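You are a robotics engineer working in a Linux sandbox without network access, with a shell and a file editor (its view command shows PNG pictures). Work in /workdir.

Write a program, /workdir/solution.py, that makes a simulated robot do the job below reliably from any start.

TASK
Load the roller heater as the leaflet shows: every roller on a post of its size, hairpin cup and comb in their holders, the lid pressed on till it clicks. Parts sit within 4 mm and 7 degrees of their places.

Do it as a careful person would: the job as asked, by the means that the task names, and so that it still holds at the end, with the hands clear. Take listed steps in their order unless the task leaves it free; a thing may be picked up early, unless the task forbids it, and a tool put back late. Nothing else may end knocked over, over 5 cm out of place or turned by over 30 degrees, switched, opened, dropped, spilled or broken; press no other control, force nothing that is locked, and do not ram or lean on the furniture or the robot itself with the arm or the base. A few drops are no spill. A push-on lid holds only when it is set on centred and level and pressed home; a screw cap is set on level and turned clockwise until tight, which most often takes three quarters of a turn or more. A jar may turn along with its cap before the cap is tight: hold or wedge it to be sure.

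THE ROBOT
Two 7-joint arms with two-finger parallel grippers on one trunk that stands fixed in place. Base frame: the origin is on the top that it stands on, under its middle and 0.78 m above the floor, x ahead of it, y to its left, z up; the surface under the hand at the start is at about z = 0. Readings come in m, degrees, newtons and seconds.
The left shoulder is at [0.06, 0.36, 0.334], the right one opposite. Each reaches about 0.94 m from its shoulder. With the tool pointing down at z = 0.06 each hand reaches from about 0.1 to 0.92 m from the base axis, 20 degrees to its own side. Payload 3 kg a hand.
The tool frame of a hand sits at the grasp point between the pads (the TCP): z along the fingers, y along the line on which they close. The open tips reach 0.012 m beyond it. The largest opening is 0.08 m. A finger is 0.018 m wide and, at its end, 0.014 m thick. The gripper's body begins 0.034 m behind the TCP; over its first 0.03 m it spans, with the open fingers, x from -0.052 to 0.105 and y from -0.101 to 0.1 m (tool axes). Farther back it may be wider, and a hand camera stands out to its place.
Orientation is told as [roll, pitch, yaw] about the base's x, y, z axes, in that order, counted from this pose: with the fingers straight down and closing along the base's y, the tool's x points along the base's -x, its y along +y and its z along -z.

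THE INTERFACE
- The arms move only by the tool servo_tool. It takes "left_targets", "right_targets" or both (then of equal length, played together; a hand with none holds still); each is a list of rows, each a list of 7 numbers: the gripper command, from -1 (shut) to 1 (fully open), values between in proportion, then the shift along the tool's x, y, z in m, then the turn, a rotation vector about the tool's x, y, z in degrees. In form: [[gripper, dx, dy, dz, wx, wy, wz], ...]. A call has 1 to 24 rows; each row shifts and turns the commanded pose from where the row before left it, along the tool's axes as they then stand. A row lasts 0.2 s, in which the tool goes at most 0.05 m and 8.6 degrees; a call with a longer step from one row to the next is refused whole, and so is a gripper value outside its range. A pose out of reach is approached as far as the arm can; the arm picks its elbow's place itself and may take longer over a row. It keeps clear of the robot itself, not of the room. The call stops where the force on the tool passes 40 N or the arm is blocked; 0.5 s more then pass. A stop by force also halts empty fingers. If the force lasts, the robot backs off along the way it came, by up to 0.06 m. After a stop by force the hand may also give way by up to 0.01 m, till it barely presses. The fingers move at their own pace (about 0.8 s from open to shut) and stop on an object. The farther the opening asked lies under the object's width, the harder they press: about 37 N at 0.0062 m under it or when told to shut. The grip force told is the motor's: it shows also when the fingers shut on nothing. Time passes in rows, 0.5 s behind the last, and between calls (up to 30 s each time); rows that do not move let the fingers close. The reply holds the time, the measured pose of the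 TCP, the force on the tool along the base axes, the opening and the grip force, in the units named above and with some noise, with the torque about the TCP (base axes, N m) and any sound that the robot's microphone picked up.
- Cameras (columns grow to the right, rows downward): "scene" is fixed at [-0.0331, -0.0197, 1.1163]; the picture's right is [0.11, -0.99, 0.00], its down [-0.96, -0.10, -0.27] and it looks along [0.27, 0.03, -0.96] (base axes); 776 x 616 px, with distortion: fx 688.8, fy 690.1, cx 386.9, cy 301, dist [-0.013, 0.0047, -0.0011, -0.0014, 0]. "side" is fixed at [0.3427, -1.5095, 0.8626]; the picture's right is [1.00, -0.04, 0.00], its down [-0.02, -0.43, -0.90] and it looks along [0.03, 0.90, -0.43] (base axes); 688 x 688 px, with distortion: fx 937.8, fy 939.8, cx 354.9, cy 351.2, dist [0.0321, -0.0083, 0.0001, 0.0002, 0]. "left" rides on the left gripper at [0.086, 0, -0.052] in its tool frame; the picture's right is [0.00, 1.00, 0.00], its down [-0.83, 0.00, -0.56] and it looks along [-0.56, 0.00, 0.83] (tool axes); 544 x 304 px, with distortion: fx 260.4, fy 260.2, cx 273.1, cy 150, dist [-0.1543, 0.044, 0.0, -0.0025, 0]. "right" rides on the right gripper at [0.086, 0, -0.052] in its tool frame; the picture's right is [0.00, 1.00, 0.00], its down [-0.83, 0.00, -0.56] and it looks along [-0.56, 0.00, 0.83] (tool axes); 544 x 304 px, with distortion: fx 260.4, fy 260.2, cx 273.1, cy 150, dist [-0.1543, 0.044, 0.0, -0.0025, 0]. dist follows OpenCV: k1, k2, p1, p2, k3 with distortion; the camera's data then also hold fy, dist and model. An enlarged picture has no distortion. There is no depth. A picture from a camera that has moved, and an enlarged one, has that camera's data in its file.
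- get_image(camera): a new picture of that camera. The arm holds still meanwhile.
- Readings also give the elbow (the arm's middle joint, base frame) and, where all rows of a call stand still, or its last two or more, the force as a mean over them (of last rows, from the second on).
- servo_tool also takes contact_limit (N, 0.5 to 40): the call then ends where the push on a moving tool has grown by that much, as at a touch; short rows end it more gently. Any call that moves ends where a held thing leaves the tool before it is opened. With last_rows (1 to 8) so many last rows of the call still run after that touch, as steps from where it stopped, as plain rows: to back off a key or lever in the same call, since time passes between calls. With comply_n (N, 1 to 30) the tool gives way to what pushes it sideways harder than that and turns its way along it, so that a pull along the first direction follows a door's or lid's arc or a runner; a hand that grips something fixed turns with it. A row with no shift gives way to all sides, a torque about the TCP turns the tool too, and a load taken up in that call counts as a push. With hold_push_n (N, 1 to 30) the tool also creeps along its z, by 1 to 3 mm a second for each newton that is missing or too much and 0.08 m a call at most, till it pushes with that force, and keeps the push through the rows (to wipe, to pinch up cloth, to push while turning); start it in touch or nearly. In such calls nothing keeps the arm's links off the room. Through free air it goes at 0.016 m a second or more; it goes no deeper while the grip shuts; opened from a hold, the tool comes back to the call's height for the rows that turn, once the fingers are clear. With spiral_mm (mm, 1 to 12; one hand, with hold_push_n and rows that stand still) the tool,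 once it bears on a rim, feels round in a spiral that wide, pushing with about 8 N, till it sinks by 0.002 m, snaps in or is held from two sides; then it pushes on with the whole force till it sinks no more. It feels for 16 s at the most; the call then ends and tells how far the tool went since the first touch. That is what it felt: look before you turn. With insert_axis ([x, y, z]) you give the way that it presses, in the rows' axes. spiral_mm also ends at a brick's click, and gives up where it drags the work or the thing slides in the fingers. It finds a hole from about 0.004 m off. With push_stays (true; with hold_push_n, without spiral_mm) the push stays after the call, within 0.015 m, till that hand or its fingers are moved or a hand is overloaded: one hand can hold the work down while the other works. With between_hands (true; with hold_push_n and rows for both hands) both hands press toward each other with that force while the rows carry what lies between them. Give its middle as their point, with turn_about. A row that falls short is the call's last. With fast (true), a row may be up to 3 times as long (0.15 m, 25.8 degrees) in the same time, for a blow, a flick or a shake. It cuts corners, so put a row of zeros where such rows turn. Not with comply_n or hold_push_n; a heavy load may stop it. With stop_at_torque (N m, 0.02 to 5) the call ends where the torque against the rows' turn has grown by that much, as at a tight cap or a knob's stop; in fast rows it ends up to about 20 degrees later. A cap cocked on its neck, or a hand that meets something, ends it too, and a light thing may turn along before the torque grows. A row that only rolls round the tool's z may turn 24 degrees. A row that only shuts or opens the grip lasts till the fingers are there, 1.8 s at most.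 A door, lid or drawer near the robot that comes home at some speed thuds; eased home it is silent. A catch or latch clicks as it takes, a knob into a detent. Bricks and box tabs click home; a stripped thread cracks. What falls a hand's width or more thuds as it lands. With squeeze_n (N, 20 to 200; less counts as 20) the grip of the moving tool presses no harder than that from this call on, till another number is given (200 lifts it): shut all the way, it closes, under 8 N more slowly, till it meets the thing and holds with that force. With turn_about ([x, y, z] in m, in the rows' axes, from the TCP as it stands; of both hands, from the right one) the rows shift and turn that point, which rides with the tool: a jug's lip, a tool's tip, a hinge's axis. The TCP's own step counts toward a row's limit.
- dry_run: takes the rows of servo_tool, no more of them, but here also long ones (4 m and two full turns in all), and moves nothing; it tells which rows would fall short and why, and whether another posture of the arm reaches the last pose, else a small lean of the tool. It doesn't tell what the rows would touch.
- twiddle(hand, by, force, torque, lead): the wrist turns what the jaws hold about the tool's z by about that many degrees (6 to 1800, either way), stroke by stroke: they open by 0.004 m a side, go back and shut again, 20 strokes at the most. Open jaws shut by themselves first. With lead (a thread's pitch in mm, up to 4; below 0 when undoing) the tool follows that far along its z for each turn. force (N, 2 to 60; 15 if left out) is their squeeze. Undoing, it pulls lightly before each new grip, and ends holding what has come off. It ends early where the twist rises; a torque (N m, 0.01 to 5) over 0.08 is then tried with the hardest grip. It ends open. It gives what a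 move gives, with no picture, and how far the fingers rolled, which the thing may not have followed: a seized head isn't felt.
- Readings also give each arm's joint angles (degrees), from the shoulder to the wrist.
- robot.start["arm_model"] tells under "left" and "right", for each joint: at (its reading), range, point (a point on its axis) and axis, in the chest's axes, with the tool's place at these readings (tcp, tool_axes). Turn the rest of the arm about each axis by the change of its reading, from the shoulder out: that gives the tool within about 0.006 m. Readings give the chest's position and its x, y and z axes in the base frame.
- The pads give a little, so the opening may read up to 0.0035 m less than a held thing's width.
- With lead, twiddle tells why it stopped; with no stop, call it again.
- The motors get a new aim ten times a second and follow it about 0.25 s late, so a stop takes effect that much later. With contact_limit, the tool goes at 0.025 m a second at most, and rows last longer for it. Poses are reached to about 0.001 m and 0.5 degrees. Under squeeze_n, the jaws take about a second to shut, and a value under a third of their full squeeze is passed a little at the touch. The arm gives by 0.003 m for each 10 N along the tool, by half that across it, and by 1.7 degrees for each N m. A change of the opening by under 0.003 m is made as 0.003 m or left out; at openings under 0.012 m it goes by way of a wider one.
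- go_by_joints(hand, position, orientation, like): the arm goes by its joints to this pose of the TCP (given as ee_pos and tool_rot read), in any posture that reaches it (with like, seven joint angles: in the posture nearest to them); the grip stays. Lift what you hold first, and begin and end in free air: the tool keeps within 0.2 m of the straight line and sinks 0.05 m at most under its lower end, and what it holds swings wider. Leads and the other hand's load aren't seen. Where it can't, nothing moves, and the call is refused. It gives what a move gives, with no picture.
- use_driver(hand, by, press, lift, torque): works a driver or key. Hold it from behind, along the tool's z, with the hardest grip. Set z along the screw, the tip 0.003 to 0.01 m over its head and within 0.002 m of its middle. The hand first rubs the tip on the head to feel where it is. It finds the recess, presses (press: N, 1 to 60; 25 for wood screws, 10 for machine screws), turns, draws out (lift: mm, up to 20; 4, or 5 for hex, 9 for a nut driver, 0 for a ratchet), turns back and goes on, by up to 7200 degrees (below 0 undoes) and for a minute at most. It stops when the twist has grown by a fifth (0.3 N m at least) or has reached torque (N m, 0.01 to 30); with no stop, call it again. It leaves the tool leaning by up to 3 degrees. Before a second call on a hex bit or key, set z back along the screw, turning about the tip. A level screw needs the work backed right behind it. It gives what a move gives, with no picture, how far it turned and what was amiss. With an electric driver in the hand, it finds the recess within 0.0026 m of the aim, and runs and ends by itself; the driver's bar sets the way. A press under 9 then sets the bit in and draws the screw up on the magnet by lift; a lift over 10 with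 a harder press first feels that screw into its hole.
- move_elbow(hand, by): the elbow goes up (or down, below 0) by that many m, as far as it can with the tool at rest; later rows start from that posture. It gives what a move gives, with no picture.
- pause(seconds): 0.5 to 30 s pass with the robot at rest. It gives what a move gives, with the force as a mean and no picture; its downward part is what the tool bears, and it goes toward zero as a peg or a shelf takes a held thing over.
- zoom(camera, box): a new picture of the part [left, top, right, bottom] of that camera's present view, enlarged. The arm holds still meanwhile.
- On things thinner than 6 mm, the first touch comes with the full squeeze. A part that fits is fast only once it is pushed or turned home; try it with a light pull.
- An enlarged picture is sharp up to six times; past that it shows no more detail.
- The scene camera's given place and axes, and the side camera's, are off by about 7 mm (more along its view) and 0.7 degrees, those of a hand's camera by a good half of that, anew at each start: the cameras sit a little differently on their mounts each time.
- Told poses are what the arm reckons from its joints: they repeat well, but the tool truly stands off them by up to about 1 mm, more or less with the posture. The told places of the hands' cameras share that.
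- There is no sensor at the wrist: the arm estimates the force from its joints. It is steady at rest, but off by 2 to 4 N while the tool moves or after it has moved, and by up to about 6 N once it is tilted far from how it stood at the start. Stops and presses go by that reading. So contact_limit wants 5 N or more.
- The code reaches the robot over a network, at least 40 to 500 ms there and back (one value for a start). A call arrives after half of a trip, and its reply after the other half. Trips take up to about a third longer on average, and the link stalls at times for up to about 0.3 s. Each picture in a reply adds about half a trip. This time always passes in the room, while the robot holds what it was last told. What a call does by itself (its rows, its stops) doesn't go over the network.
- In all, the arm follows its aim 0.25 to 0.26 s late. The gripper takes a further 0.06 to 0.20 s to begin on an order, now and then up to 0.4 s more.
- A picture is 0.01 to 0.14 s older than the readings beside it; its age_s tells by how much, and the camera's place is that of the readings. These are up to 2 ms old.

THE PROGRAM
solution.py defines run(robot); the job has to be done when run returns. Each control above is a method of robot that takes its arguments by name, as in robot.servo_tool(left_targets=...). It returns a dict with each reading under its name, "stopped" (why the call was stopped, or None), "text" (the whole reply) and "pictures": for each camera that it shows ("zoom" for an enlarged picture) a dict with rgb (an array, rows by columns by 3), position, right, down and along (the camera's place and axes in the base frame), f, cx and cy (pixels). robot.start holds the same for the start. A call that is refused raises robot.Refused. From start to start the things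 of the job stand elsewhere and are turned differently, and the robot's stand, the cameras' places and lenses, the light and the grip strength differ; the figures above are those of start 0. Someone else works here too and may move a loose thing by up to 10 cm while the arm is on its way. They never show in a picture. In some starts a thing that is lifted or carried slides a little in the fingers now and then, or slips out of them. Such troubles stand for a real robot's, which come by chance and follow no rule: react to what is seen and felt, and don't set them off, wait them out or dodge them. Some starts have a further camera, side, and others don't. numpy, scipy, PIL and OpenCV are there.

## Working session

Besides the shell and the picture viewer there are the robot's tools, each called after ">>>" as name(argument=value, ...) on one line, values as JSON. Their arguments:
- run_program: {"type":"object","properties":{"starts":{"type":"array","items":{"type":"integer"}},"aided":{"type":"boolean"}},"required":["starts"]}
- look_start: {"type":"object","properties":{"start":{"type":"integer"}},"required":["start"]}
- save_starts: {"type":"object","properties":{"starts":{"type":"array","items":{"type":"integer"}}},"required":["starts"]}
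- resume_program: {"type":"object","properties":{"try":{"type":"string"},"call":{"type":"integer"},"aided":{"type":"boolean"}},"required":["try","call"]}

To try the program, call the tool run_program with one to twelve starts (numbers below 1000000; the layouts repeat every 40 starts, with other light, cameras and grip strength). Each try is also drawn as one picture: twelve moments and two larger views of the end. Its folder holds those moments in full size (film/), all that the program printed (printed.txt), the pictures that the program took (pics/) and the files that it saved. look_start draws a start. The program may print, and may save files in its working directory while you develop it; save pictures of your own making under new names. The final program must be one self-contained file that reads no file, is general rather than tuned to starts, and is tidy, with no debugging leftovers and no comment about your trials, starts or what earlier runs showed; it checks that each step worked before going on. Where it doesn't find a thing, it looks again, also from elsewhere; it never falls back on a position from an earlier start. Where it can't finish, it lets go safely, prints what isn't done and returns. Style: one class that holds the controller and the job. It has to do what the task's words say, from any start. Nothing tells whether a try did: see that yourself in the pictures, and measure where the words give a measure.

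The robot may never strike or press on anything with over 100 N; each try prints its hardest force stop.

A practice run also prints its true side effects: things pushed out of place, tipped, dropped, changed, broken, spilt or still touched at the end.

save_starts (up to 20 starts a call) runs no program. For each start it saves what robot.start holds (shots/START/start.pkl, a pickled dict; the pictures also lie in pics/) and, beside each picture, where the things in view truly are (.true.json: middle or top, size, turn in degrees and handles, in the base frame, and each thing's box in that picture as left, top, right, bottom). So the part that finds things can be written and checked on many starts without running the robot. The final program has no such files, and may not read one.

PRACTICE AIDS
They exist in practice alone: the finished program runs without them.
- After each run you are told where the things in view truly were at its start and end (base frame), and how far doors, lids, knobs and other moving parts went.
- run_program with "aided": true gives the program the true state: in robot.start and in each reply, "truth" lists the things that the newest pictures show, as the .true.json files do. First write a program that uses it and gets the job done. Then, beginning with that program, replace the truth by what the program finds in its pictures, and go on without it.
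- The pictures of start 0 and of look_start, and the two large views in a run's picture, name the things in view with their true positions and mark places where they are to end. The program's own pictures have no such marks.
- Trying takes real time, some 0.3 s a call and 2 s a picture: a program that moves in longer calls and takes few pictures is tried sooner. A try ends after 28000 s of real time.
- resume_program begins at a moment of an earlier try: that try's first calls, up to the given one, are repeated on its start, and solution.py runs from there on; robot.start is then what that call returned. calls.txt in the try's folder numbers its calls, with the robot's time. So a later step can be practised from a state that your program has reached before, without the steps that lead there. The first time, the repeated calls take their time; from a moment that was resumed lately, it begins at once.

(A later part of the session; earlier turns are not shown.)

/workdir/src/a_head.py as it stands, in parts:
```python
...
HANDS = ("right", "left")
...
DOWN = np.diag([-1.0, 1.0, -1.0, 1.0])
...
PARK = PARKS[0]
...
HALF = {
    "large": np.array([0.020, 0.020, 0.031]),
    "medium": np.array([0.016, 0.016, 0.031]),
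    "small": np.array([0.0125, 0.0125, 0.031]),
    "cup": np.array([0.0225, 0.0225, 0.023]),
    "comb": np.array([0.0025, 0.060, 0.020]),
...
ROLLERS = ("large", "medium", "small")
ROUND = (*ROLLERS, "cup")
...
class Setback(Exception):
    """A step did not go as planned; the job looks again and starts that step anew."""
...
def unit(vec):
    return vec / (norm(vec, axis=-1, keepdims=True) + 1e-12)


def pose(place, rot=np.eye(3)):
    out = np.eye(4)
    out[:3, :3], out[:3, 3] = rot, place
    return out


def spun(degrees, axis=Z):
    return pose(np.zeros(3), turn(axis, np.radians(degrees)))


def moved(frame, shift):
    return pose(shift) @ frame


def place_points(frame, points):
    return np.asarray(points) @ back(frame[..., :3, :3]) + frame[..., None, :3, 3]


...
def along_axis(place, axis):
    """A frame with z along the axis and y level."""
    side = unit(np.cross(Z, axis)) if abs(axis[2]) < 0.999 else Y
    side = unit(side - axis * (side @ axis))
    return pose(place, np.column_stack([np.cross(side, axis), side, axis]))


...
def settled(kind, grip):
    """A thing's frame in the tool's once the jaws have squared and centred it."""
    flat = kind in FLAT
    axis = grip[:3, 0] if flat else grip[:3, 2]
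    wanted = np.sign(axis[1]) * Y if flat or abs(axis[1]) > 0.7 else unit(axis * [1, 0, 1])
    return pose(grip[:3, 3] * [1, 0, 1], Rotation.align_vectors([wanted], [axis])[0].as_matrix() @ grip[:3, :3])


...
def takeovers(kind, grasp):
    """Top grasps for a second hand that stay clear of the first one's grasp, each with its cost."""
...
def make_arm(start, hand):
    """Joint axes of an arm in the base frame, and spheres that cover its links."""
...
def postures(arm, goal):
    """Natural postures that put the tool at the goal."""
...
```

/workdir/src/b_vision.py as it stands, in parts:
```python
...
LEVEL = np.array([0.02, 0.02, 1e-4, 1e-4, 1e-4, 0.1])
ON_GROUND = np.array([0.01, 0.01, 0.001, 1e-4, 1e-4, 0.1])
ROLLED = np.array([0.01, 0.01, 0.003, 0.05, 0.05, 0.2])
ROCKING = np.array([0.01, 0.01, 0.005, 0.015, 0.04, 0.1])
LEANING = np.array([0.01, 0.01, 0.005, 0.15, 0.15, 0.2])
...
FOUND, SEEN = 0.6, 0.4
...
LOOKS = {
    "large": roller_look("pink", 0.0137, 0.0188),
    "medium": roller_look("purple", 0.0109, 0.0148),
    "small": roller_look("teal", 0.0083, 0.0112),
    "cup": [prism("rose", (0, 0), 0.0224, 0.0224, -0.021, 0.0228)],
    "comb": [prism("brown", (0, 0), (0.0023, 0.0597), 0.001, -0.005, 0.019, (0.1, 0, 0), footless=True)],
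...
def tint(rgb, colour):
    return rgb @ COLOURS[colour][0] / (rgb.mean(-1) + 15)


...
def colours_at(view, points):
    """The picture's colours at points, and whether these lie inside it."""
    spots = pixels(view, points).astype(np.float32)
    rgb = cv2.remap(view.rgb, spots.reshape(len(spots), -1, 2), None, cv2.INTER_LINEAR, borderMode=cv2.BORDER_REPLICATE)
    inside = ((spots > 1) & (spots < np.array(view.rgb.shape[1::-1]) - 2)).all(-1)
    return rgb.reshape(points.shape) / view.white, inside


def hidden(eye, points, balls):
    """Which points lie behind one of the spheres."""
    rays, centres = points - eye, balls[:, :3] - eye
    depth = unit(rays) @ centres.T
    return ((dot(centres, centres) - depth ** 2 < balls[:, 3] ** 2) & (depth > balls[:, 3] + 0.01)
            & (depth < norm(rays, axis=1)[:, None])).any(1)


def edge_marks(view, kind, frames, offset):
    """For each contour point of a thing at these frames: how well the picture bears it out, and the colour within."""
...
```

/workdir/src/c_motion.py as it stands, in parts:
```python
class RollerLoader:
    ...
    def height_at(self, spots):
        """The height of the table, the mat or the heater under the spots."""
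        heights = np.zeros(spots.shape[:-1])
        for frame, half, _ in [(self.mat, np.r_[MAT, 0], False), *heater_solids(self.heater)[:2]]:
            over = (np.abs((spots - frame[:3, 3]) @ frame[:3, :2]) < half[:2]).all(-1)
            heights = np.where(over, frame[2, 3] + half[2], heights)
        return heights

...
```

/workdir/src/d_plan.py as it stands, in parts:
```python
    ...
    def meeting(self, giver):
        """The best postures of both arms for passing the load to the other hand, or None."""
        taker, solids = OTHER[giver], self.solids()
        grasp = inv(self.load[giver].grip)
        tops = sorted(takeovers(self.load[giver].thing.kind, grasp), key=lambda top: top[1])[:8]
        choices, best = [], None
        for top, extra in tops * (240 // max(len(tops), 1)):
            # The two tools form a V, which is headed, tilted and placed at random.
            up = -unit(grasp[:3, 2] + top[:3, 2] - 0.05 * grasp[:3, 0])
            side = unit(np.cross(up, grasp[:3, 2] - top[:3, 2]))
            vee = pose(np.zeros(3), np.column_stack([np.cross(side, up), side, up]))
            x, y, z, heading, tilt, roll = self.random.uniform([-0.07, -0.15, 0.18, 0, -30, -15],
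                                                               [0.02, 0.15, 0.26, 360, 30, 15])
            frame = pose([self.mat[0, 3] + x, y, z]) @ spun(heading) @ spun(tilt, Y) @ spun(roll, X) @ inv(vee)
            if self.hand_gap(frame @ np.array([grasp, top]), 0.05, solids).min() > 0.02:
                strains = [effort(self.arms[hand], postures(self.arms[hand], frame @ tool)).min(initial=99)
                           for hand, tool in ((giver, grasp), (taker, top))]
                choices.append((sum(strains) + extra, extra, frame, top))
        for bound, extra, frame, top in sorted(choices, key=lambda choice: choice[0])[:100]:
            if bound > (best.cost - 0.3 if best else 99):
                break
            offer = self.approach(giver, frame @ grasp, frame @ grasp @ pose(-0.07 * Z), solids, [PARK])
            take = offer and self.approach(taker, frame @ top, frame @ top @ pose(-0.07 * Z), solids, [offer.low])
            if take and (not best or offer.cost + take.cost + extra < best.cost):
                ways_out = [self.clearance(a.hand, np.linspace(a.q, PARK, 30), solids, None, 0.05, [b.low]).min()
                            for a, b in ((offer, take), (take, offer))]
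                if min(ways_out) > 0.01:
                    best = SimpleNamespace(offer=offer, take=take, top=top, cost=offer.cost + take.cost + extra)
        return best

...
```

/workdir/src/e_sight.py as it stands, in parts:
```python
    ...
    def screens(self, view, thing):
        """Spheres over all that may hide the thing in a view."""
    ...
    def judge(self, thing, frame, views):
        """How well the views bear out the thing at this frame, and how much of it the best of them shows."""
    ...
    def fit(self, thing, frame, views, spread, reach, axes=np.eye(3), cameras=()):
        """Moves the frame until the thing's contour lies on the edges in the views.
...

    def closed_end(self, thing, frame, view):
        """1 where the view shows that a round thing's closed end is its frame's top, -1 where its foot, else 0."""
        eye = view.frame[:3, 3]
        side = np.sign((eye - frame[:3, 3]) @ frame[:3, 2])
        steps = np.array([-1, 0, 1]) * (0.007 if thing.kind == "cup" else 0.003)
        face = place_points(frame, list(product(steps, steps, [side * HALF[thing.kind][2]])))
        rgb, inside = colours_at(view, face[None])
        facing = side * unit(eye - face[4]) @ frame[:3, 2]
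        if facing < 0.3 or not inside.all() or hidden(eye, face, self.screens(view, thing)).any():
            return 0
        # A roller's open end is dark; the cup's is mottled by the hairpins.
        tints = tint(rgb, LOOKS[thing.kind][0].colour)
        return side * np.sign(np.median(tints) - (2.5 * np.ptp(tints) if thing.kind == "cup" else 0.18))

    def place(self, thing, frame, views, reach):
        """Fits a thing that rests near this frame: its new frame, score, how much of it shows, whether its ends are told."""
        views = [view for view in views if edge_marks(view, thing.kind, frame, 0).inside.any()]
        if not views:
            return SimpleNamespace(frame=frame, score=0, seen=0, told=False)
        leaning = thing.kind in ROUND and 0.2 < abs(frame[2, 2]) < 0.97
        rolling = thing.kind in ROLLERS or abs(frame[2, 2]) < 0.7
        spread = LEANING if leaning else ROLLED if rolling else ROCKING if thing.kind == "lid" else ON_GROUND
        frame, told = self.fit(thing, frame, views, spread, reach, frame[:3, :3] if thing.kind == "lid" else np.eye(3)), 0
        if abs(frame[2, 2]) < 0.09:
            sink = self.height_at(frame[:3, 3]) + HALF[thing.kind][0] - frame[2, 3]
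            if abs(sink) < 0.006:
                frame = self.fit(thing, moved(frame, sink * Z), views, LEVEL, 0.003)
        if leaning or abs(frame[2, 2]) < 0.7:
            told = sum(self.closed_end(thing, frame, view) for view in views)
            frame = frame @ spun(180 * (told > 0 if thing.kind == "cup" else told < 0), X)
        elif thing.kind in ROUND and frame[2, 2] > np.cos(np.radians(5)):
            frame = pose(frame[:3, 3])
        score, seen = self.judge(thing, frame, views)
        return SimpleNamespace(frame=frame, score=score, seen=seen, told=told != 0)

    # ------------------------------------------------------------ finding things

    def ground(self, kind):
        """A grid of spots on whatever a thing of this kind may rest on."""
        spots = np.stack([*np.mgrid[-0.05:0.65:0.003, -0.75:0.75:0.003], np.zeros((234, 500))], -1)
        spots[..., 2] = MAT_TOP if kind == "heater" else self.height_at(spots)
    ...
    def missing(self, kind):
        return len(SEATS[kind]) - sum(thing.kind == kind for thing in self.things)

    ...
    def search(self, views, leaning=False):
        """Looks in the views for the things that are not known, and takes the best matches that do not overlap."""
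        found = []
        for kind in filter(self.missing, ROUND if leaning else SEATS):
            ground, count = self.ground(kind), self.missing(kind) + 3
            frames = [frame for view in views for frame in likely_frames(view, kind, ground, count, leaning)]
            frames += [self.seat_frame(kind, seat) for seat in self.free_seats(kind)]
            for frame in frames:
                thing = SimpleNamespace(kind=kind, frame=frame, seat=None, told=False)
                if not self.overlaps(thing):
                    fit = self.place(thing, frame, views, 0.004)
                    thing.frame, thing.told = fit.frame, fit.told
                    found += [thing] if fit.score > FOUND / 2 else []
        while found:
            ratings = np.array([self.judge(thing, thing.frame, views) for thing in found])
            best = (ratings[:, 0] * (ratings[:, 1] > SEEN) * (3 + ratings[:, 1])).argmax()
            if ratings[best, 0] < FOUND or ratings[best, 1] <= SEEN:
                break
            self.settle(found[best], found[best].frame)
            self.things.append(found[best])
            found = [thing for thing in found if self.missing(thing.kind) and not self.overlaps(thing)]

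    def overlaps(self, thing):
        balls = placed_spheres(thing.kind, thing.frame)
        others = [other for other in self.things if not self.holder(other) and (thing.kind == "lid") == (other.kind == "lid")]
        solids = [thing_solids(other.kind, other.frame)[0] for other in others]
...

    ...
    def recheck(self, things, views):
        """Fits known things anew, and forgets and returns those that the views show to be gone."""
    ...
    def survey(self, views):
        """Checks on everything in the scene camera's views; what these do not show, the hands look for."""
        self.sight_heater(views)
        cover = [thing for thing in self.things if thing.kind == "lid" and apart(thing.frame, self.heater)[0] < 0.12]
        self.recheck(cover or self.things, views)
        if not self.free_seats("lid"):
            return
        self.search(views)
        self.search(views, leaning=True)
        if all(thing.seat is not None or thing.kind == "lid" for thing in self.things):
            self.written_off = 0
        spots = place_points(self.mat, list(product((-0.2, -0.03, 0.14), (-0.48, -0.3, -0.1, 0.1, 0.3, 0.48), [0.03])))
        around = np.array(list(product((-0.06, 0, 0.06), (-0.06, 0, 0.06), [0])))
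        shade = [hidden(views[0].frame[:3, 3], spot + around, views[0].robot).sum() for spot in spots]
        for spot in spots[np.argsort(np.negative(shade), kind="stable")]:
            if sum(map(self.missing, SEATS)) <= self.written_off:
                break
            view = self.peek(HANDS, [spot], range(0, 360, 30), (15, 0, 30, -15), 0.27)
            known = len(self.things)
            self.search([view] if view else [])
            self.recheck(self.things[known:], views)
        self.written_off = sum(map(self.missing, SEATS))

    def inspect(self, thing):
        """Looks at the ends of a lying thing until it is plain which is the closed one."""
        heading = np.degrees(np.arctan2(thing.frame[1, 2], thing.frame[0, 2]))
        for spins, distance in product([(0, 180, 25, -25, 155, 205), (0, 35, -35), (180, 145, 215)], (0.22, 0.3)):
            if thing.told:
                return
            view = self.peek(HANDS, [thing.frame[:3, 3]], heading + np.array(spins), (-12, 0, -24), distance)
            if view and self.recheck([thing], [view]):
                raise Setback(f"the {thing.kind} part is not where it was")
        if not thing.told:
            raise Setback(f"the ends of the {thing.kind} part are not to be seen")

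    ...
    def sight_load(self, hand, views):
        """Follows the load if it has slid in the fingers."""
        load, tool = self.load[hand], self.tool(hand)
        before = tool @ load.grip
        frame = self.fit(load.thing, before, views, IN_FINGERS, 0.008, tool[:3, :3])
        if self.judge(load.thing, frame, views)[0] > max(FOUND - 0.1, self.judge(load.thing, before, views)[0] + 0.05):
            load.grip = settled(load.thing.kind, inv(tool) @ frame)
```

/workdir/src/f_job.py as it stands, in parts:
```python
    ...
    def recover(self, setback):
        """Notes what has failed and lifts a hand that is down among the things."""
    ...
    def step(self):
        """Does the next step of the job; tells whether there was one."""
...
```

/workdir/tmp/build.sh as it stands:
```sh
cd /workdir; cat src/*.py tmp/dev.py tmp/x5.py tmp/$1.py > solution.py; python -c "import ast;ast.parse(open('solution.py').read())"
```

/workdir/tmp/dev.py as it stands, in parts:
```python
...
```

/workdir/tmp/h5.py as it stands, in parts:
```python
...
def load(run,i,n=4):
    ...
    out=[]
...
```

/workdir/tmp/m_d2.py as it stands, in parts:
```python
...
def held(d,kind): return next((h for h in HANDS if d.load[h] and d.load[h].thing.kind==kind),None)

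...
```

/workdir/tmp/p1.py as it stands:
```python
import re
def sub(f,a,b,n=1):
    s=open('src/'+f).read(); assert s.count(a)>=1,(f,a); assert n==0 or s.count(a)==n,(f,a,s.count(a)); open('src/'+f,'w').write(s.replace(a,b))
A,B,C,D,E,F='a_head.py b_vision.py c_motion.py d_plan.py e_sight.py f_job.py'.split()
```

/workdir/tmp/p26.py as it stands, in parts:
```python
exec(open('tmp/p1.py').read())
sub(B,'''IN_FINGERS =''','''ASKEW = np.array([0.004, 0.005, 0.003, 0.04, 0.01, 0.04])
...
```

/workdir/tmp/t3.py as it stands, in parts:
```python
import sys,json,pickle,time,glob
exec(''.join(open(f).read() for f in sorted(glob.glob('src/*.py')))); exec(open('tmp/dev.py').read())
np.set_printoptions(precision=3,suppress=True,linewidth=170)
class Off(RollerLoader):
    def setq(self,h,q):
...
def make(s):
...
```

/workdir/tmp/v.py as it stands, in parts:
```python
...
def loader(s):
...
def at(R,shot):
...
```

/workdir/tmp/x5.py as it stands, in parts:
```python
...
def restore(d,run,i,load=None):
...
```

```bash
cd /workdir && grep -n "along_axis" src/*.py; cat > tmp/p30.py <<'E'
exec(open('tmp/p1.py').read())
s=open('src/'+E).read()
a=s.index('    def closed_end('); b=s.index('    # ------------------------------------------------------------ finding things')
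s=s[:a]+'''    def closed_end(self, thing, frame, view):
        """1 where the view shows that a round thing's closed end is its frame's top, -1 where its foot, else 0."""
        eye, end = view.frame[:3, 3], HALF[thing.kind][2]
        side = np.sign((eye - frame[:3, 3]) @ frame[:3, 2])
        steps = np.linspace(-0.3, 0.3, 5) * HALF[thing.kind][0]
        face = place_points(frame, list(product(steps, steps, [side * end])))
        rgb, inside = colours_at(view, face[None])
        shown = inside[0] & ~hidden(eye, face, self.screens(view, thing))
        if side * unit(eye - face.mean(0)) @ frame[:3, 2] < 0.3 or shown.mean() < 0.8:
            return 0
        # A roller's open end has no colour; the cup's is mottled by the hairpins.
        tints = tint(rgb[0, shown], LOOKS[thing.kind][0].colour)
        if thing.kind == "cup":
            return side * np.sign(np.median(tints) - 2.5 * np.ptp(np.percentile(tints, (5, 95))))
        return side if np.median(tints) > 0.18 else -side if np.percentile(np.abs(tints), 90) < 0.1 else 0

    def rest(self, thing, frame, views, reach):
        """Fits a thing that rests near this frame: its new frame, score, how much of it shows, whether its ends are told."""
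        leaning = thing.kind in ROUND and 0.12 < abs(frame[2, 2]) < 0.97
        rolling = thing.kind in ROLLERS or abs(frame[2, 2]) < 0.7
        spread = LEANING if leaning else ROLLED if rolling else ROCKING if thing.kind == "lid" else ON_GROUND
        frame, told = self.fit(thing, frame, views, spread, reach, frame[:3, :3] if thing.kind == "lid" else np.eye(3)), 0
        if abs(frame[2, 2]) < 0.09:
            sink = self.height_at(frame[:3, 3]) + HALF[thing.kind][0] - frame[2, 3]
            if abs(sink) < 0.006:
                frame = self.fit(thing, moved(frame, sink * Z), views, LEVEL, 0.003)
        if leaning or abs(frame[2, 2]) < 0.7:
            told = sum(self.closed_end(thing, frame, view) for view in views)
            frame = frame @ spun(180 * (told > 0 if thing.kind == "cup" else told < 0), X)
        elif thing.kind in ROUND and frame[2, 2] > np.cos(np.radians(5)):
            frame = pose(frame[:3, 3])
        score, seen = self.judge(thing, frame, views)
        return SimpleNamespace(frame=frame, score=score, seen=seen, told=told != 0)

    def place(self, thing, frame, views, reach):
        """The best fit of a thing near this frame. One that lies across the mat's edge is also tried aslant."""
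        views = [view for view in views if edge_marks(view, thing.kind, frame, 0).inside.any()]
        if not views:
            return SimpleNamespace(frame=frame, score=0, seen=0, told=False)
        guesses = [frame]
        if abs(frame[2, 2]) < 0.12:
            radius, _, end = HALF[thing.kind]
            ends = place_points(frame, [-end * Z, end * Z])
            ends[:, 2] = self.height_at(ends) + radius
            if 0 < np.ptp(ends[:, 2]) < 0.02:
                guesses.append(along_axis(ends.mean(0), unit(ends[1] - ends[0])))
        return max((self.rest(thing, guess, views, reach) for guess in guesses), key=lambda fit: fit.score)

'''+s[b:]
open('src/'+E,'w').write(s)
sub(E,'''        while found:
            ratings = np.array([self.judge(thing, thing.frame, views) for thing in found])
            best = (ratings[:, 0] * (ratings[:, 1] > SEEN) * (3 + ratings[:, 1])).argmax()
            if ratings[best, 0] < FOUND or ratings[best, 1] <= SEEN:
                break
''','''        while found:
            scores, seen = np.array([self.judge(thing, thing.frame, views) for thing in found]).T
            sure = (scores > FOUND + 0.1 * leaning) & (seen > SEEN + 0.4 * leaning)
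            if not sure.any():
                break
            best = (sure * scores * (3 + seen)).argmax()
''')
sub(E,'''            found = [thing for thing in found if self.missing(thing.kind) and not self.overlaps(thing)]
''','''            found = [thing for thing in found if self.missing(thing.kind) and not self.overlaps(thing)]
        if not leaning:
            self.search(views, leaning=True)
''')
sub(E,'''        self.search(views)
        self.search(views, leaning=True)
''','''        self.search(views)
''')
sub(E,'''        """Looks in the views for the things that are not known, and takes the best matches that do not overlap."""''',
'''        """Looks in the views for the things that are not known, and takes the best matches that do not overlap.

        What is still missing then is looked for as leaning on something, which takes plainer evidence."""''')
sub(E,'''        heading = np.degrees(np.arctan2(thing.frame[1, 2], thing.frame[0, 2]))
''','''        heading = np.degrees(np.arctan2(thing.frame[1, 2], thing.frame[0, 2]))
        thing.told &= not self.setbacks
''')
sub(E,'''            if view and self.recheck([thing], [view]):
                raise''','''            if view and self.recheck([thing], [view]):
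                self.search([view])
                raise''')
sub(E,'''        """Follows the load if it has slid in the fingers."""''','''        """Follows the load if it has slid in the fingers; after a setback, also checks which way round a roller is held."""''')
sub(E,'''            load.grip = settled(load.thing.kind, inv(tool) @ frame)
''','''            load.grip = settled(load.thing.kind, inv(tool) @ frame)
        if self.setbacks and load.thing.kind in ROLLERS:
            if sum(self.closed_end(load.thing, tool @ load.grip, view) for view in views) < 0:
                load.grip, load.passed = load.grip @ spun(180, X), False
                raise Setback(f"the {load.thing.kind} part is held the other way round")
''')
E
python tmp/p30.py; cat tmp/t4.py; cat > tmp/i5.py <<'E'
__name__='x'; exec(open('tmp/h5.py').read())
for i,n in ((79,4),(83,1),(84,1),(85,4),(89,1),(90,1)):
    R,V=load('029_start237',i,n); R2,_=load('029_start237',i+n if i==79 else i,1)
    t=[t for t in R2.things if t.kind=='medium' and t.seat is None][0]; R.things=[x for x in R.things if x.kind!='medium' or x.seat is not None]+[t]
    for f in (t.frame,t.frame@spun(180,X)):
        p=R.place(t,f,V,.005); print(i,p.frame[:3,3]*1000,p.frame[:3,2],round(p.score,2),p.told)
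R,V=load('029_start237',79,4); R.things=[x for x in R.things if x.kind!='medium' or x.seat is not None]; t0=time.time(); R.search(V); print(R.things[-1].kind,R.things[-1].frame[:3,2:].T*1000,time.time()-t0)
R,V=load('029_start254',15,4); R.things=[]; t0=time.time(); R.search(V); print(len(R.things),[t.frame[:3,3] for t in R.things if t.kind=='medium'],time.time()-t0)
for i in (60,65):
    R,V=load('029_start254',i,1); R.things=[x for x in R.things if x.kind!='medium' or x.frame[0,3]>.24]; t0=time.time(); R.search(V); print(len(R.things),R.things[-1].frame[:3,2:].T*1000,time.time()-t0)
E
OMP_NUM_THREADS=1 python tmp/i5.py
```

```text
src/a_head.py:132:def along_axis(place, axis):
__name__='x'; exec(open('tmp/t3.py').read())
for s in map(int,sys.argv[1:]):
    R=make(s); t0=time.time(); rng=np.random.default_rng(s)
    for k in ROLLERS:
        for i,t in enumerate([t for t in R.things if t.kind==k]): t.seat=i; t.frame=R.seat_frame(k,i)
    R.things=[t for t in R.things if t.kind not in FLAT]
    cup=[t for t in R.things if t.kind=='cup'][0]; p=cup.frame[:3,3]+np.r_[rng.uniform(-.1,.06),rng.uniform(-.08,.08),0]; p[2]=R.height_at(p)+.0225
    cup.frame=pose(p)@spun(rng.uniform(0,360))@spun(90,Y)
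    R.run(); print(s,cup.seat,'t %.0f'%(time.time()-t0),' '.join(R.log)[:900],flush=True)
79 [192.98  60.79  21.07] [ 0.97 -0.1   0.22] 1.0 False
79 [193.49  60.75  21.1 ] [-0.97  0.1  -0.22] 1.0 False
83 [189.72  61.33  20.09] [-0.98  0.11 -0.16] 1.0 True
83 [190.05  61.29  20.05] [-0.98  0.11 -0.16] 0.99 True
84 [192.3   60.18  22.62] [-0.97  0.11 -0.23] 1.0 False
84 [191.82  60.24  22.5 ] [ 0.97 -0.11  0.23] 1.0 False
85 [193.02  60.78  21.05] [ 0.97 -0.1   0.22] 1.0 False
85 [193.52  60.74  21.06] [-0.97  0.1  -0.22] 1.0 False
89 [192.54  60.55  22.25] [ 0.97 -0.1   0.22] 1.0 False
89 [193.    60.49  22.35] [-0.97  0.11 -0.22] 1.0 False
90 [192.46  60.86  22.05] [-0.97  0.11 -0.2 ] 1.0 True
90 [192.89  60.81  22.19] [-0.97  0.11 -0.2 ] 1.0 True
medium [[978.39 -87.76 187.23]
 [192.94  60.84  20.89]] 1.4806623458862305
12 [array([ 0.44, -0.22,  0.04]), array([ 0.28, -0.37,  0.04])] 23.40456748008728
13 [[   0.      0.   1000.  ]
 [ 201.79 -377.97   39.74]] 0.42364025115966797
13 [[   0.      0.   1000.  ]
 [ 202.33 -376.64   39.55]] 0.506251335144043
```

```bash
cd /workdir && cat tmp/m_e4.py; cat tmp/m_d1.py; grep -n -B3 -A1 "SNAP 9[13] " runs/029_start237/log.txt | cut -c1-150; grep -n "get_image" runs/029_start237/calls.txt | tail -14 | cut -c1-150; grep -l "TAKE cup.*lying" runs/*/log.txt
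```

```text
def MAIN(d):
    import json
    run,i=json.load(open('/workdir/tmp/arg.json'))
    s=int(run.split('start')[1])
    st0=pickle.load(open(f'/workdir/shots/{s%40}/start.pkl','rb')); d.arms={h:make_arm(st0,h) for h in HANDS}; d.robot.start=dict(d.robot.start,pictures=st0['pictures'])
    restore(d,run,i,True)
    h=[h for h in HANDS if d.load[h]][0]; load=d.load[h]; g0=load.grip
    for e in (0,0.004,-0.004,0.002):
        load.grip=g0@pose(e*Y); plan=d.seating(h); d.begin(plan)
        goal=d.seat_frame('comb',0)@spun(plan.spin)@inv(load.grip)
        d.move(h,moved(goal,(d.tool(h)[2,3]-goal[2,3])*Z)); d.look('scene'); print('The before',e,tru(d,'comb'),d.err(load.thing,d.tool(h)@load.grip))
        ok=any(d.thread(h,moved(goal,d.heater[:3,:2]@x),plan.lift) for x in SIDESTEPS)
        d.look(h); print('The after',ok,tru(d,'comb'),tru(d,'roller heater'),dl(d.tool(h),goal))
        d.move(h,moved(d.tool(h),.06*Z))
def first(d,kind):
    def step():
        d.attempt=None
        for hand in HANDS:
            if d.load[hand]: d.deliver(hand); return True
        d.park(); d.survey()
        loose=[t for t in d.things if t.kind==kind and t.seat is None]
        if not loose: return False
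        if loose[0].frame[2,2]<.7: d.inspect(loose[0])
        d.take(d.choose(loose)); return True
    return step
def drive(d,kind,until=lambda:False,n=14):
    st=first(d,kind)
    for _ in range(n):
        try:
            if until() or not st(): break
        except Setback as e: d.recover(e)
def held(d,kind): return next((h for h in HANDS if d.load[h] and d.load[h].thing.kind==kind),None)
def MAIN(d):
    for hand in HANDS: d.servo(hand, moved(d.tool(hand), [-0.08, 0, 0.1]), 0.045)
    d.prepare()
    rng=np.random.default_rng(int(d.heater[0,3]*1e6))
    # cup
    drive(d,'cup',lambda:held(d,'cup')); h=held(d,'cup')
    T=d.tool(h); a=rng.uniform(0,6.28); d.servo(h,pose(T[:3,3])@spun(25,np.array([np.cos(a),np.sin(a),0]))@pose([0,0,0],T[:3,:3]))
    d.load[h]=None; d.grip(h,.07); d.look('scene'); print('The cup dropped',tru(d,'cup'))
    drive(d,'cup'); d.look('scene'); print('The cup ends',tru(d,'cup'),[t.seat for t in d.things if t.kind=='cup'])
    drive(d,'comb',lambda:held(d,'comb')); h=held(d,'comb')
    f=d.tool(h)@d.load[h].grip; g=d.load[h].grip; piv=pose(d.tool(h)[:3,3],f[:3,:3])
    d.servo(h,piv@pose([rng.uniform(-.005,.005),rng.uniform(-.004,.004),0])@spun(rng.uniform(-25,25),X)@spun(rng.uniform(-3,3),Y)@inv(piv)@d.tool(h))
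    d.load[h]=None; d.grip(h,.012); d.look(h); d.park(); d.tag='flat'; d.tiles(); print('The comb dropped',tru(d,'comb'))
    p=np.array(tru(d,'comb')[0][0])
    for sp in (0,90): d.peek(HANDS,[p],range(sp-30,sp+31,30),(15,0),.2)
202-  #269 servo l {'squeeze_n': 40} t=498.0 p=[0.1729, 0.0628, 0.0163] rot=[0.3, 6.6, -6.9] F=[-1.0, 0.6, 0.7] T=[-0.1, -0.03, -0.06] w=0.0312 g=40.5
203-  #270 servo l {} t=499.7 p=[0.1727, 0.0633, 0.1261] rot=[0.4, 6.7, -6.9] F=[-1.2, 0.5, -1.3] T=[0.0, -0.04, -0.15] w=0.0312 g=40.2 stop=None []
204-MEET
205:  SNAP 91 right meet
206-  SNAP 92 left meet
--
212-  #280 servo l {} t=519.2 p=[0.383, 0.1071, 0.3028] rot=[-0.6, -36.7, -127.1] F=[-1.3, -0.4, 1.5] T=[0.16, -0.04, 0.12] w=0.0492 g=0.1 stop=None [
213-  #281 servo r {} t=520.4 p=[0.3337, 0.0407, 0.3065] rot=[-19.5, -31.4, 87.4] F=[-1.2, 0.4, -1.7] T=[-0.18, -0.05, -0.07] w=0.0316 g=39.8 stop=Non
214-SEAT right 2 0 2.1 0.0112
215:  SNAP 93 right seat medium
216-  LOAD medium slid [0. 0. 0.] 0.0 err  [0.51 1.  ]
229:229 431.0 s get_image
232:232 435.1 s get_image
246:246 457.1 s get_image
252:252 472.0 s get_image
263:263 488.7 s get_image
266:266 492.8 s get_image
274:274 511.6 s get_image
275:275 512.0 s get_image
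284:284 526.5 s get_image
327:327 580.5 s get_image
370:370 632.9 s get_image
413:413 688.9 s get_image
456:456 741.5 s get_image
499:499 795.4 s get_image
runs/026_start36/log.txt
runs/026_start38/log.txt
runs/026_start39/log.txt
runs/027_start0/log.txt
runs/027_start3/log.txt
runs/027_start39/log.txt
runs/027_start7/log.txt
```

```bash
cd /workdir && cat > tmp/m_e5.py <<'E'
def MAIN(d):
    import json
    run,i=json.load(open('/workdir/tmp/arg.json'))
    s=int(run.split('start')[1])
    st0=pickle.load(open(f'/workdir/shots/{s%40}/start.pkl','rb')); d.arms={h:make_arm(st0,h) for h in HANDS}
    first=pickle.load(open(f'/workdir/runs/{run}/shots.pkl','rb'))[0]['pic']
    d.robot.start=dict(d.robot.start,pictures={'scene':first})
    restore(d,run,i,True)
    for h in HANDS:
        if d.load[h]: d.load[h].passed=True
    d.setbacks=1; n=sum(t.seat is not None for t in d.things)
    for _ in range(12):
        try: d.step()
        except Setback as e: d.recover(e)
        if sum(t.seat is not None for t in d.things)>n: break
    print('The end',sum(t.seat is not None for t in d.things),n)
E
echo '["029_start237",93]' > tmp/arg.json; sh tmp/build.sh m_e5
cat > tmp/i6.py <<'E'
__name__='x'; exec(open('tmp/h5.py').read())
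for run in ('025_start233','026_start36','026_start38','026_start39','027_start0','027_start39','027_start7'):
    S=pickle.load(open(f'runs/{run}/shots.pkl','rb')); R=loader(int(run.split('start')[1]))
    for i,sh in enumerate(S):
        if sh['loads'] or not sh['things']: continue
        R.mounts=sh['mounts']; R.whites=sh['whites']; R.heater,R.mat,R.things=sh['heater'],sh['mat'],[SimpleNamespace(**t) for t in sh['things']]
        c=[t for t in R.things if t.kind=='cup' and abs(t.frame[2,2])<.97 and t.told]
        if c:
            v=at(R,sh); t=c[0]; f=t.frame; eye=v.frame[:3,3]; side=np.sign((eye-f[:3,3])@f[:3,2])
            e=R.closed_end(t,f,v)
            if e:
                st=np.linspace(-.3,.3,5)*.0225; ti=tint(colours_at(v,place_points(f,list(product(st,st,[side*.023])))[None])[0],'rose')
                print(run,i,sh['cam'],'side',side,'says',e,round(R.judge(t,f,[v])[0],2),np.round([np.median(ti),np.ptp(np.percentile(ti,(5,95)))],3))
E
OMP_NUM_THREADS=1 python tmp/i6.py
```

```text
026_start36 30 scene side 1.0 says -1.0 1.0 [0.13 0.26]
026_start36 31 scene side 1.0 says -1.0 1.0 [0.1  0.24]
026_start36 33 right side 1.0 says -1.0 1.0 [0.12 0.29]
026_start36 36 scene side -1.0 says -1.0 1.0 [0.28 0.04]
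026_start36 37 scene side -1.0 says -1.0 1.0 [0.28 0.04]
026_start36 39 left side 1.0 says -1.0 1.0 [0.21 0.27]
026_start36 42 scene side -1.0 says -1.0 1.0 [0.28 0.04]
026_start36 43 scene side -1.0 says -1.0 1.0 [0.28 0.04]
026_start36 45 right side 1.0 says -1.0 1.0 [0.17 0.26]
026_start36 51 right side -1.0 says -1.0 1.0 [0.23 0.04]
026_start36 54 scene side -1.0 says -1.0 0.71 [0.28 0.02]
026_start36 55 scene side -1.0 says -1.0 0.85 [0.28 0.04]
026_start36 57 right side -1.0 says -1.0 1.0 [0.26 0.04]
026_start36 62 right side -1.0 says -1.0 1.0 [0.29 0.04]
026_start36 63 right side -1.0 says -1.0 1.0 [0.32 0.03]
026_start36 67 scene side 1.0 says -1.0 1.0 [0.09 0.26]
026_start36 68 scene side 1.0 says -1.0 0.98 [0.14 0.28]
026_start36 73 scene side 1.0 says -1.0 1.0 [0.1  0.25]
026_start36 74 scene side 1.0 says -1.0 1.0 [0.11 0.28]
026_start36 80 scene side 1.0 says -1.0 1.0 [0.07 0.26]
026_start36 81 scene side 1.0 says -1.0 1.0 [0.1  0.26]
026_start38 26 left side 1.0 says -1.0 0.84 [0.02 0.2 ]
026_start38 30 scene side 1.0 says -1.0 0.93 [0.1  0.25]
026_start38 31 scene side 1.0 says -1.0 0.95 [0.09 0.25]
026_start38 32 right side 1.0 says -1.0 1.0 [0.08 0.21]
026_start38 33 right side 1.0 says -1.0 1.0 [0.19 0.24]
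026_start38 36 scene side -1.0 says -1.0 1.0 [0.28 0.02]
026_start38 37 scene side -1.0 says -1.0 1.0 [0.28 0.03]
026_start38 38 right side 1.0 says -1.0 1.0 [0.05 0.25]
026_start38 39 right side 1.0 says -1.0 1.0 [0.2  0.26]
026_start38 42 scene side 1.0 says -1.0 0.69 [0.21 0.21]
026_start38 43 scene side 1.0 says -1.0 0.6 [0.22 0.22]
026_start38 45 right side 1.0 says -1.0 1.0 [0.21 0.27]
026_start38 48 scene side -1.0 says 1.0 0.12 [0.23 0.41]
026_start38 49 scene side -1.0 says 1.0 0.12 [0.25 0.41]
026_start38 51 right side 1.0 says -1.0 1.0 [0.16 0.3 ]
026_start38 57 right side 1.0 says -1.0 0.94 [0.16 0.26]
026_start38 60 scene side 1.0 says -1.0 0.68 [0.07 0.17]
026_start38 61 scene side 1.0 says -1.0 0.67 [0.12 0.2 ]
026_start38 62 left side 1.0 says -1.0 1.0 [0.16 0.28]
026_start38 63 left side 1.0 says -1.0 1.0 [0.21 0.23]
026_start38 67 scene side 1.0 says -1.0 1.0 [0.09 0.23]
026_start38 68 scene side 1.0 says -1.0 1.0 [0.16 0.28]
026_start38 73 scene side 1.0 says -1.0 1.0 [0.09 0.24]
026_start38 74 scene side 1.0 says -1.0 1.0 [0.16 0.28]
026_start38 80 scene side 1.0 says -1.0 1.0 [0.1  0.24]
026_start38 81 scene side 1.0 says -1.0 1.0 [0.14 0.29]
026_start39 27 left side -1.0 says -1.0 0.7 [0.34 0.02]
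026_start39 28 left side -1.0 says -1.0 0.97 [0.34 0.02]
026_start39 33 left side -1.0 says -1.0 1.0 [0.29 0.02]
026_start39 34 left side -1.0 says -1.0 1.0 [0.32 0.03]
026_start39 39 right side -1.0 says -1.0 1.0 [0.23 0.03]
026_start39 40 right side -1.0 says -1.0 1.0 [0.26 0.04]
026_start39 45 right side 1.0 says -1.0 1.0 [0.15 0.25]
026_start39 46 right side 1.0 says -1.0 1.0 [0.22 0.27]
026_start39 51 right side 1.0 says -1.0 1.0 [0.15 0.22]
026_start39 52 right side 1.0 says -1.0 1.0 [0.24 0.29]
026_start39 57 left side 1.0 says -1.0 1.0 [0.17 0.21]
026_start39 58 left side 1.0 says -1.0 1.0 [0.21 0.26]
026_start39 63 left side 1.0 says -1.0 1.0 [0.14 0.27]
026_start39 64 left side 1.0 says -1.0 1.0 [0.23 0.29]
027_start0 32 left side -1.0 says -1.0 1.0 [0.27 0.02]
027_start0 33 left side -1.0 says -1.0 1.0 [0.28 0.03]
027_start0 38 left side 1.0 says -1.0 1.0 [0.28 0.26]
027_start0 39 left side 1.0 says -1.0 0.99 [0.27 0.21]
027_start39 33 left side 1.0 says -1.0 1.0 [0.15 0.19]
027_start39 34 left side 1.0 says -1.0 1.0 [0.18 0.27]
027_start39 39 right side 1.0 says -1.0 1.0 [0.29 0.27]
027_start39 40 right side 1.0 says -1.0 0.93 [0.26 0.2 ]
027_start39 45 left side 1.0 says -1.0 1.0 [0.21 0.22]
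027_start39 46 left side 1.0 says -1.0 1.0 [0.26 0.21]
027_start7 30 scene side 1.0 says -1.0 1.0 [0.1  0.17]
027_start7 31 scene side 1.0 says -1.0 1.0 [0.1  0.21]
027_start7 33 left side 1.0 says -1.0 1.0 [0.22 0.26]
027_start7 39 right side 1.0 says -1.0 0.95 [0.31 0.19]
027_start7 42 scene side 1.0 says -1.0 0.98 [0.1  0.16]
027_start7 43 scene side 1.0 says -1.0 0.99 [0.1  0.21]
027_start7 44 right side 1.0 says -1.0 0.97 [0.23 0.28]
027_start7 45 right side 1.0 says -1.0 1.0 [0.22 0.26]
027_start7 48 scene side 1.0 says -1.0 0.58 [0.14 0.26]
027_start7 49 scene side 1.0 says -1.0 0.61 [0.15 0.23]
027_start7 50 left side 1.0 says -1.0 0.82 [0.22 0.28]
027_start7 51 left side 1.0 says -1.0 1.0 [0.19 0.26]
027_start7 57 left side 1.0 says -1.0 0.91 [0.27 0.2 ]
```

>>> resume_program(try="029_start237", call=284)

```text
start 237: the program ran to its end; ended at 527 s after 1 calls; force stops 0; side effects: hr medium0 is still touched; picture: runs/030_start237/film.png
truly, at the start (base frame, m): roller heater middle [0.345, 0.09, 0.052], turned -90.0 degrees; large hair roller middle [0.26, -0.249, 0.04], turned -90.0 degrees; large hair roller middle [0.332, -0.105, 0.04], turned -90.0 degrees; large hair roller middle [0.404, -0.177, 0.04], turned -90.0 degrees; large hair roller middle [0.157, -0.148, 0.02], turned -87.0 degrees; medium hair roller middle [0.168, 0.072, 0.016], turned -94.0 degrees; medium hair roller middle [0.451, -0.333, 0.04], turned -90.0 degrees; medium hair roller middle [0.476, -0.177, 0.04], turned -90.0 degrees; small hair roller middle [0.293, -0.343, 0.04], turned 124.0 degrees; small hair roller middle [0.169, -0.053, 0.012], turned 84.0 degrees; small hair roller middle [0.404, -0.105, 0.04], turned -90.0 degrees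; hairpin cup middle [0.404, -0.249, 0.032], turned -90.0 degrees; setting comb middle [0.26, 0.37, 0.029], turned -90.0 degrees; clear heater lid middle [0.405, 0.392, 0.062], turned -90.0 degrees; leaflet middle [0.66, 0.09, 0.133], turned -90.0 degrees; iron plug middle [0.847, -0.43, 0.15], turned -90.0 degrees
truly, at the end (base frame, m): roller heater middle [0.345, 0.09, 0.052], turned -90.0 degrees; large hair roller middle [0.418, 0.183, 0.081], turned -15.0 degrees; large hair roller middle [0.418, 0.058, 0.081], turned -58.0 degrees; large hair roller middle [0.418, 0.121, 0.081], turned -90.0 degrees; large hair roller middle [0.418, -0.003, 0.081], turned 134.0 degrees; medium hair roller middle [0.364, 0.069, 0.159], turned 160.0 degrees; medium hair roller middle [0.364, 0.126, 0.081], turned 135.0 degrees; medium hair roller middle [0.364, 0.183, 0.081], turned -59.0 degrees; small hair roller middle [0.293, -0.343, 0.04], turned 124.0 degrees; small hair roller middle [0.169, -0.053, 0.012], turned 84.0 degrees; small hair roller middle [0.404, -0.105, 0.04], turned -90.0 degrees; hairpin cup middle [0.404, -0.249, 0.032], turned -90.0 degrees; setting comb middle [0.26, 0.37, 0.029], turned -90.0 degrees; clear heater lid middle [0.405, 0.392, 0.062], turned -90.0 degrees; green felt board middle [0.375, 0.09, 0.011], turned -90.0 degrees; leaflet middle [0.66, 0.09, 0.133], turned -90.0 degrees
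truly, parts that move: iron heat dial turns from 0 (shut) to 270 (open) degrees: 0 at the start, 0 to 0 on the way, 0 at the end; case lid turns from 0 (shut) to 102 (open) degrees: 102 at the start, 102 to 102 on the way, 102 at the end
Setback: the medium part is held the other way round
Setback: no free place for the medium part
Setback: no free place for the medium part
Setback: no free place for the medium part
Setback: no free place for the medium part
Setback: no free place for the medium part
Setback: no free place for the medium part
Setback: no free place for the medium part
Setback: no free place for the medium part
Setback: no free place for the medium part
Setback: no free place for the medium part
Setback: no free place for the medium part
The end 6 6
```

```bash
cd /workdir; cat > tmp/i7.py <<'E'
__name__='x'; exec(open('tmp/t3.py').read())
S=pickle.load(open('runs/029_start237/shots.pkl','rb')); sh=S[93]
R=make(37); R.heater,R.mat,R.things=sh['heater'],sh['mat'],[SimpleNamespace(**t) for t in sh['things']]
for h in HANDS: R.setq(h,sh['q'][h])
h='right'; k,g=sh['loads'][h]; t=[t for t in R.things if t.kind==k and t.seat is None][0]
R.load[h]=SimpleNamespace(thing=t,grip=g@spun(180,X),width=.031,breadth=.032,clear_of=None,passed=False,taking=None); R.opening[h]=0; R.state[h+'_gripper_width']=.031
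print(R.load[h].grip); grasp=inv(R.load[h].grip)
tops=takeovers(k,grasp); print(len(tops),sorted(round(x[1],2) for x in tops))
ap=R.approach
def spy(hand,goal,*a):
    r=ap(hand,goal,*a); print(hand,goal[:3,3],goal[:3,2],len(postures(R.arms[hand],goal)),r and round(r.cost,1)); return r
R.approach=spy
t0=time.time(); m=R.meeting(h); print(m and m.cost,time.time()-t0)
E
OMP_NUM_THREADS=1 python tmp/i7.py | tail -50
```

```text
left [ 0.336 -0.136  0.197] [0.811 0.339 0.477] 1 None
right [0.342 0.018 0.198] [ 0.455 -0.888  0.07 ] 6 None
right [ 0.371 -0.012  0.192] [-0.178 -0.984 -0.027] 13 1.5
left [ 0.364 -0.055  0.19 ] [0.178 0.984 0.025] 8 None
right [ 0.338 -0.002  0.224] [ 0.574 -0.79   0.217] 5 3.3
left [ 0.363 -0.037  0.233] [-0.574  0.789 -0.218] 13 None
right [0.31  0.017 0.208] [ 0.492 -0.87   0.032] 5 None
right [0.29  0.019 0.206] [ 0.731 -0.66   0.173] 3 3.1
left [ 0.322 -0.009  0.214] [-0.731  0.66  -0.174] 13 1.6
right [0.313 0.082 0.224] [ 0.808 -0.587  0.055] 2 None
right [0.349 0.096 0.241] [-0.377 -0.883 -0.281] 8 None
right [ 0.409 -0.028  0.232] [-0.776 -0.52  -0.357] 11 None
right [0.377 0.077 0.212] [ 0.851 -0.476 -0.221] 2 None
right [ 0.3   -0.044  0.234] [ 0.802 -0.574  0.165] 3 None
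right [ 0.337 -0.107  0.222] [-0.908 -0.419 -0.02 ] 13 None
right [0.298 0.003 0.245] [ 0.837 -0.416 -0.356] 13 2.7
left [ 0.334 -0.015  0.23 ] [-0.837  0.417  0.355] 12 None
right [ 0.4   -0.087  0.207] [-0.586 -0.769 -0.257] 12 2.2
left [ 0.375 -0.121  0.195] [0.586 0.769 0.256] 4 None
right [ 0.343 -0.035  0.205] [ 0.74  -0.61   0.282] 2 3.1
left [ 0.375 -0.062  0.218] [-0.74   0.61  -0.283] 11 None
right [0.366 0.099 0.243] [ 0.872 -0.233 -0.431] 1 3.1
left [0.404 0.089 0.224] [-0.872  0.233  0.43 ] 16 None
right [0.394 0.013 0.245] [-0.293 -0.932  0.214] 8 None
right [ 0.395 -0.002  0.257] [-0.766 -0.569 -0.299] 12 None
right [0.325 0.079 0.229] [ 0.837 -0.381  0.392] 1 None
right [0.301 0.105 0.238] [ 0.921 -0.366 -0.135] 1 None
right [0.307 0.045 0.241] [ 0.281 -0.955 -0.093] 7 None
right [0.372 0.072 0.26 ] [ 0.889 -0.337 -0.311] 1 None
right [ 0.392 -0.05   0.225] [ 0.057 -0.931  0.362] 12 None
right [ 0.401 -0.043  0.226] [-0.807 -0.544 -0.231] 12 None
right [0.342 0.093 0.205] [-0.905 -0.397 -0.152] 9 None
right [0.366 0.065 0.193] [ 0.965 -0.206  0.165] 1 3.8
left [0.408 0.056 0.2  ] [-0.964  0.206 -0.166] 11 None
right [ 0.393 -0.079  0.201] [-0.816 -0.559  0.15 ] 16 None
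right [0.382 0.011 0.262] [ 0.091 -0.902 -0.421] 7 1.5
left [ 0.386 -0.028  0.244] [-0.091  0.903  0.42 ] 5 None
right [ 0.371 -0.016  0.24 ] [ 0.759 -0.586  0.283] 2 2.4
left [ 0.404 -0.042  0.252] [-0.759  0.586 -0.284] 11 None
right [ 0.356 -0.013  0.252] [-0.895 -0.369  0.25 ] 17 None
right [ 0.374 -0.022  0.226] [-0.826 -0.538  0.166] 15 None
right [ 0.405 -0.011  0.215] [-0.755 -0.634 -0.171] 13 None
right [0.309 0.161 0.251] [ 0.439 -0.898  0.021] 5 None
right [ 0.381 -0.01   0.243] [-0.036 -0.951  0.308] 12 3.2
left [ 0.379 -0.052  0.256] [ 0.035  0.95  -0.309] 8 None
right [ 0.31  -0.04   0.257] [ 0.918  0.011 -0.397] 1 2.7
left [ 0.35  -0.039  0.239] [-0.918 -0.011  0.396] 8 None
right [0.367 0.015 0.268] [ 0.153 -0.928 -0.339] 7 2.2
left [ 0.373 -0.025  0.253] [-0.153  0.928  0.338] 1 None
None 2.567678689956665
```

```bash
cd /workdir && cat > tmp/i8.py <<'E'
import sys
dz=sys.argv[1]; sys.argv=sys.argv[:1]
__name__='x'; src=open('tmp/t3.py').read().replace("exec(''.join(open(f).read() for f in sorted(glob.glob('src/*.py'))))","exec(''.join(open(f).read() for f in sorted(glob.glob('src/*.py'))).replace('x, y, z]) @ spun(heading)','x, y, z+"+dz+"]) @ spun(heading)'))"); exec(src)
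S=pickle.load(open('runs/029_start237/shots.pkl','rb')); sh=S[93]
R=make(37); R.heater,R.mat,R.things=sh['heater'],sh['mat'],[SimpleNamespace(**t) for t in sh['things']]
out=[]
for h in HANDS:
  for lean in (0,12,-24):
    for x in HANDS: R.setq(x,PARK); R.load[x]=None
    t=[t for t in R.things if t.kind=='medium' and t.seat is None][0]
    g=inv(pose(.02*Z)@DOWN@spun(lean,Y))
    R.load[h]=SimpleNamespace(thing=t,grip=g@spun(180,X),width=.031,breadth=.032,clear_of=None,passed=False,taking=None); R.opening[h]=0; R.state[h+'_gripper_width']=.031
    m=R.meeting(h); out.append(m and round(m.cost,1))
print(dz,out)
E
for z in 0 0.08 0.15 0.22; do OMP_NUM_THREADS=1 python tmp/i8.py $z; done
```

```text
0 [None, None, None, None, None, None]
0.08 [None, None, None, None, None, None]
0.15 [None, np.float64(4.0), np.float64(4.1), np.float64(4.7), np.float64(4.2), np.float64(3.8)]
0.22 [np.float64(4.1), np.float64(4.0), np.float64(3.6), np.float64(3.6), np.float64(3.8), np.float64(3.9)]
```

```bash
cd /workdir && cat > tmp/p31.py <<'E'
exec(open('tmp/p1.py').read())
sub(D,'''            frame = pose([self.mat[0, 3] + x, y, z]) @ spun(heading)''','''            # Hands that face each other need more room under them.
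            z += 0.2 * (grasp[:3, 2] @ top[:3, 2] < -0.85)
            frame = pose([self.mat[0, 3] + x, y, z]) @ spun(heading)''')
sub(A,'''    """A frame with z along the axis and y level."""
    side = unit(np.cross(Z, axis)) if abs(axis[2]) < 0.999 else Y
    side = unit(side - axis * (side @ axis))
''','''    """A frame with z along a slanting axis and y level."""
    side = unit(np.cross(Z, axis))
''')
E
python tmp/p31.py; OMP_NUM_THREADS=1 python tmp/i8.py 0; sh tmp/build.sh m_e5
```

```text
0 [np.float64(4.7), np.float64(4.1), np.float64(3.5), np.float64(4.4), np.float64(4.0), np.float64(3.5)]
```

>>> resume_program(try="029_start237", call=284)

```text
start 237: the program ran to its end; ended at 561 s after 21 calls; force stops 0; side effects: none; picture: runs/031_start237/film.png
truly, at the start (base frame, m): roller heater middle [0.345, 0.09, 0.052], turned -90.0 degrees; large hair roller middle [0.26, -0.249, 0.04], turned -90.0 degrees; large hair roller middle [0.332, -0.105, 0.04], turned -90.0 degrees; large hair roller middle [0.404, -0.177, 0.04], turned -90.0 degrees; large hair roller middle [0.157, -0.148, 0.02], turned -87.0 degrees; medium hair roller middle [0.168, 0.072, 0.016], turned -94.0 degrees; medium hair roller middle [0.451, -0.333, 0.04], turned -90.0 degrees; medium hair roller middle [0.476, -0.177, 0.04], turned -90.0 degrees; small hair roller middle [0.293, -0.343, 0.04], turned 124.0 degrees; small hair roller middle [0.169, -0.053, 0.012], turned 84.0 degrees; small hair roller middle [0.404, -0.105, 0.04], turned -90.0 degrees; hairpin cup middle [0.404, -0.249, 0.032], turned -90.0 degrees; setting comb middle [0.26, 0.37, 0.029], turned -90.0 degrees; clear heater lid middle [0.405, 0.392, 0.062], turned -90.0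 degrees; leaflet middle [0.66, 0.09, 0.133], turned -90.0 degrees; iron plug middle [0.847, -0.43, 0.15], turned -90.0 degrees
truly, at the end (base frame, m): roller heater middle [0.345, 0.09, 0.052], turned -90.0 degrees; large hair roller middle [0.418, 0.183, 0.081], turned -15.0 degrees; large hair roller middle [0.418, 0.058, 0.081], turned -58.0 degrees; large hair roller middle [0.418, 0.121, 0.081], turned -90.0 degrees; large hair roller middle [0.418, -0.003, 0.081], turned 134.0 degrees; medium hair roller middle [0.364, 0.069, 0.081], turned 19.0 degrees; medium hair roller middle [0.364, 0.126, 0.081], turned 135.0 degrees; medium hair roller middle [0.364, 0.183, 0.081], turned -59.0 degrees; small hair roller middle [0.293, -0.343, 0.04], turned 124.0 degrees; small hair roller middle [0.169, -0.053, 0.012], turned 84.0 degrees; small hair roller middle [0.404, -0.105, 0.04], turned -90.0 degrees; hairpin cup middle [0.404, -0.249, 0.032], turned -90.0 degrees; setting comb middle [0.26, 0.37, 0.029], turned -90.0 degrees; clear heater lid middle [0.405, 0.392, 0.062], turned -90.0 degrees; green felt board middle [0.375, 0.09, 0.011], turned -90.0 degrees; leaflet middle [0.66, 0.09, 0.133], turned -90.0 degrees
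truly, parts that move: case lid turns from 0 (shut) to 102 (open) degrees: 102 at the start, 102 to 102 on the way, 102 at the end
Setback: the medium part is held the other way round
The end 7 6
```

```bash
cd /workdir && df -h . | tail -1; rm -f runs/00*/shots.pkl runs/01[0-8]*/shots.pkl; sh tmp/build.sh m_all; cp -r src bak/src_032
```

```text
/dev/vda        252G   15G   67G  19% /
```

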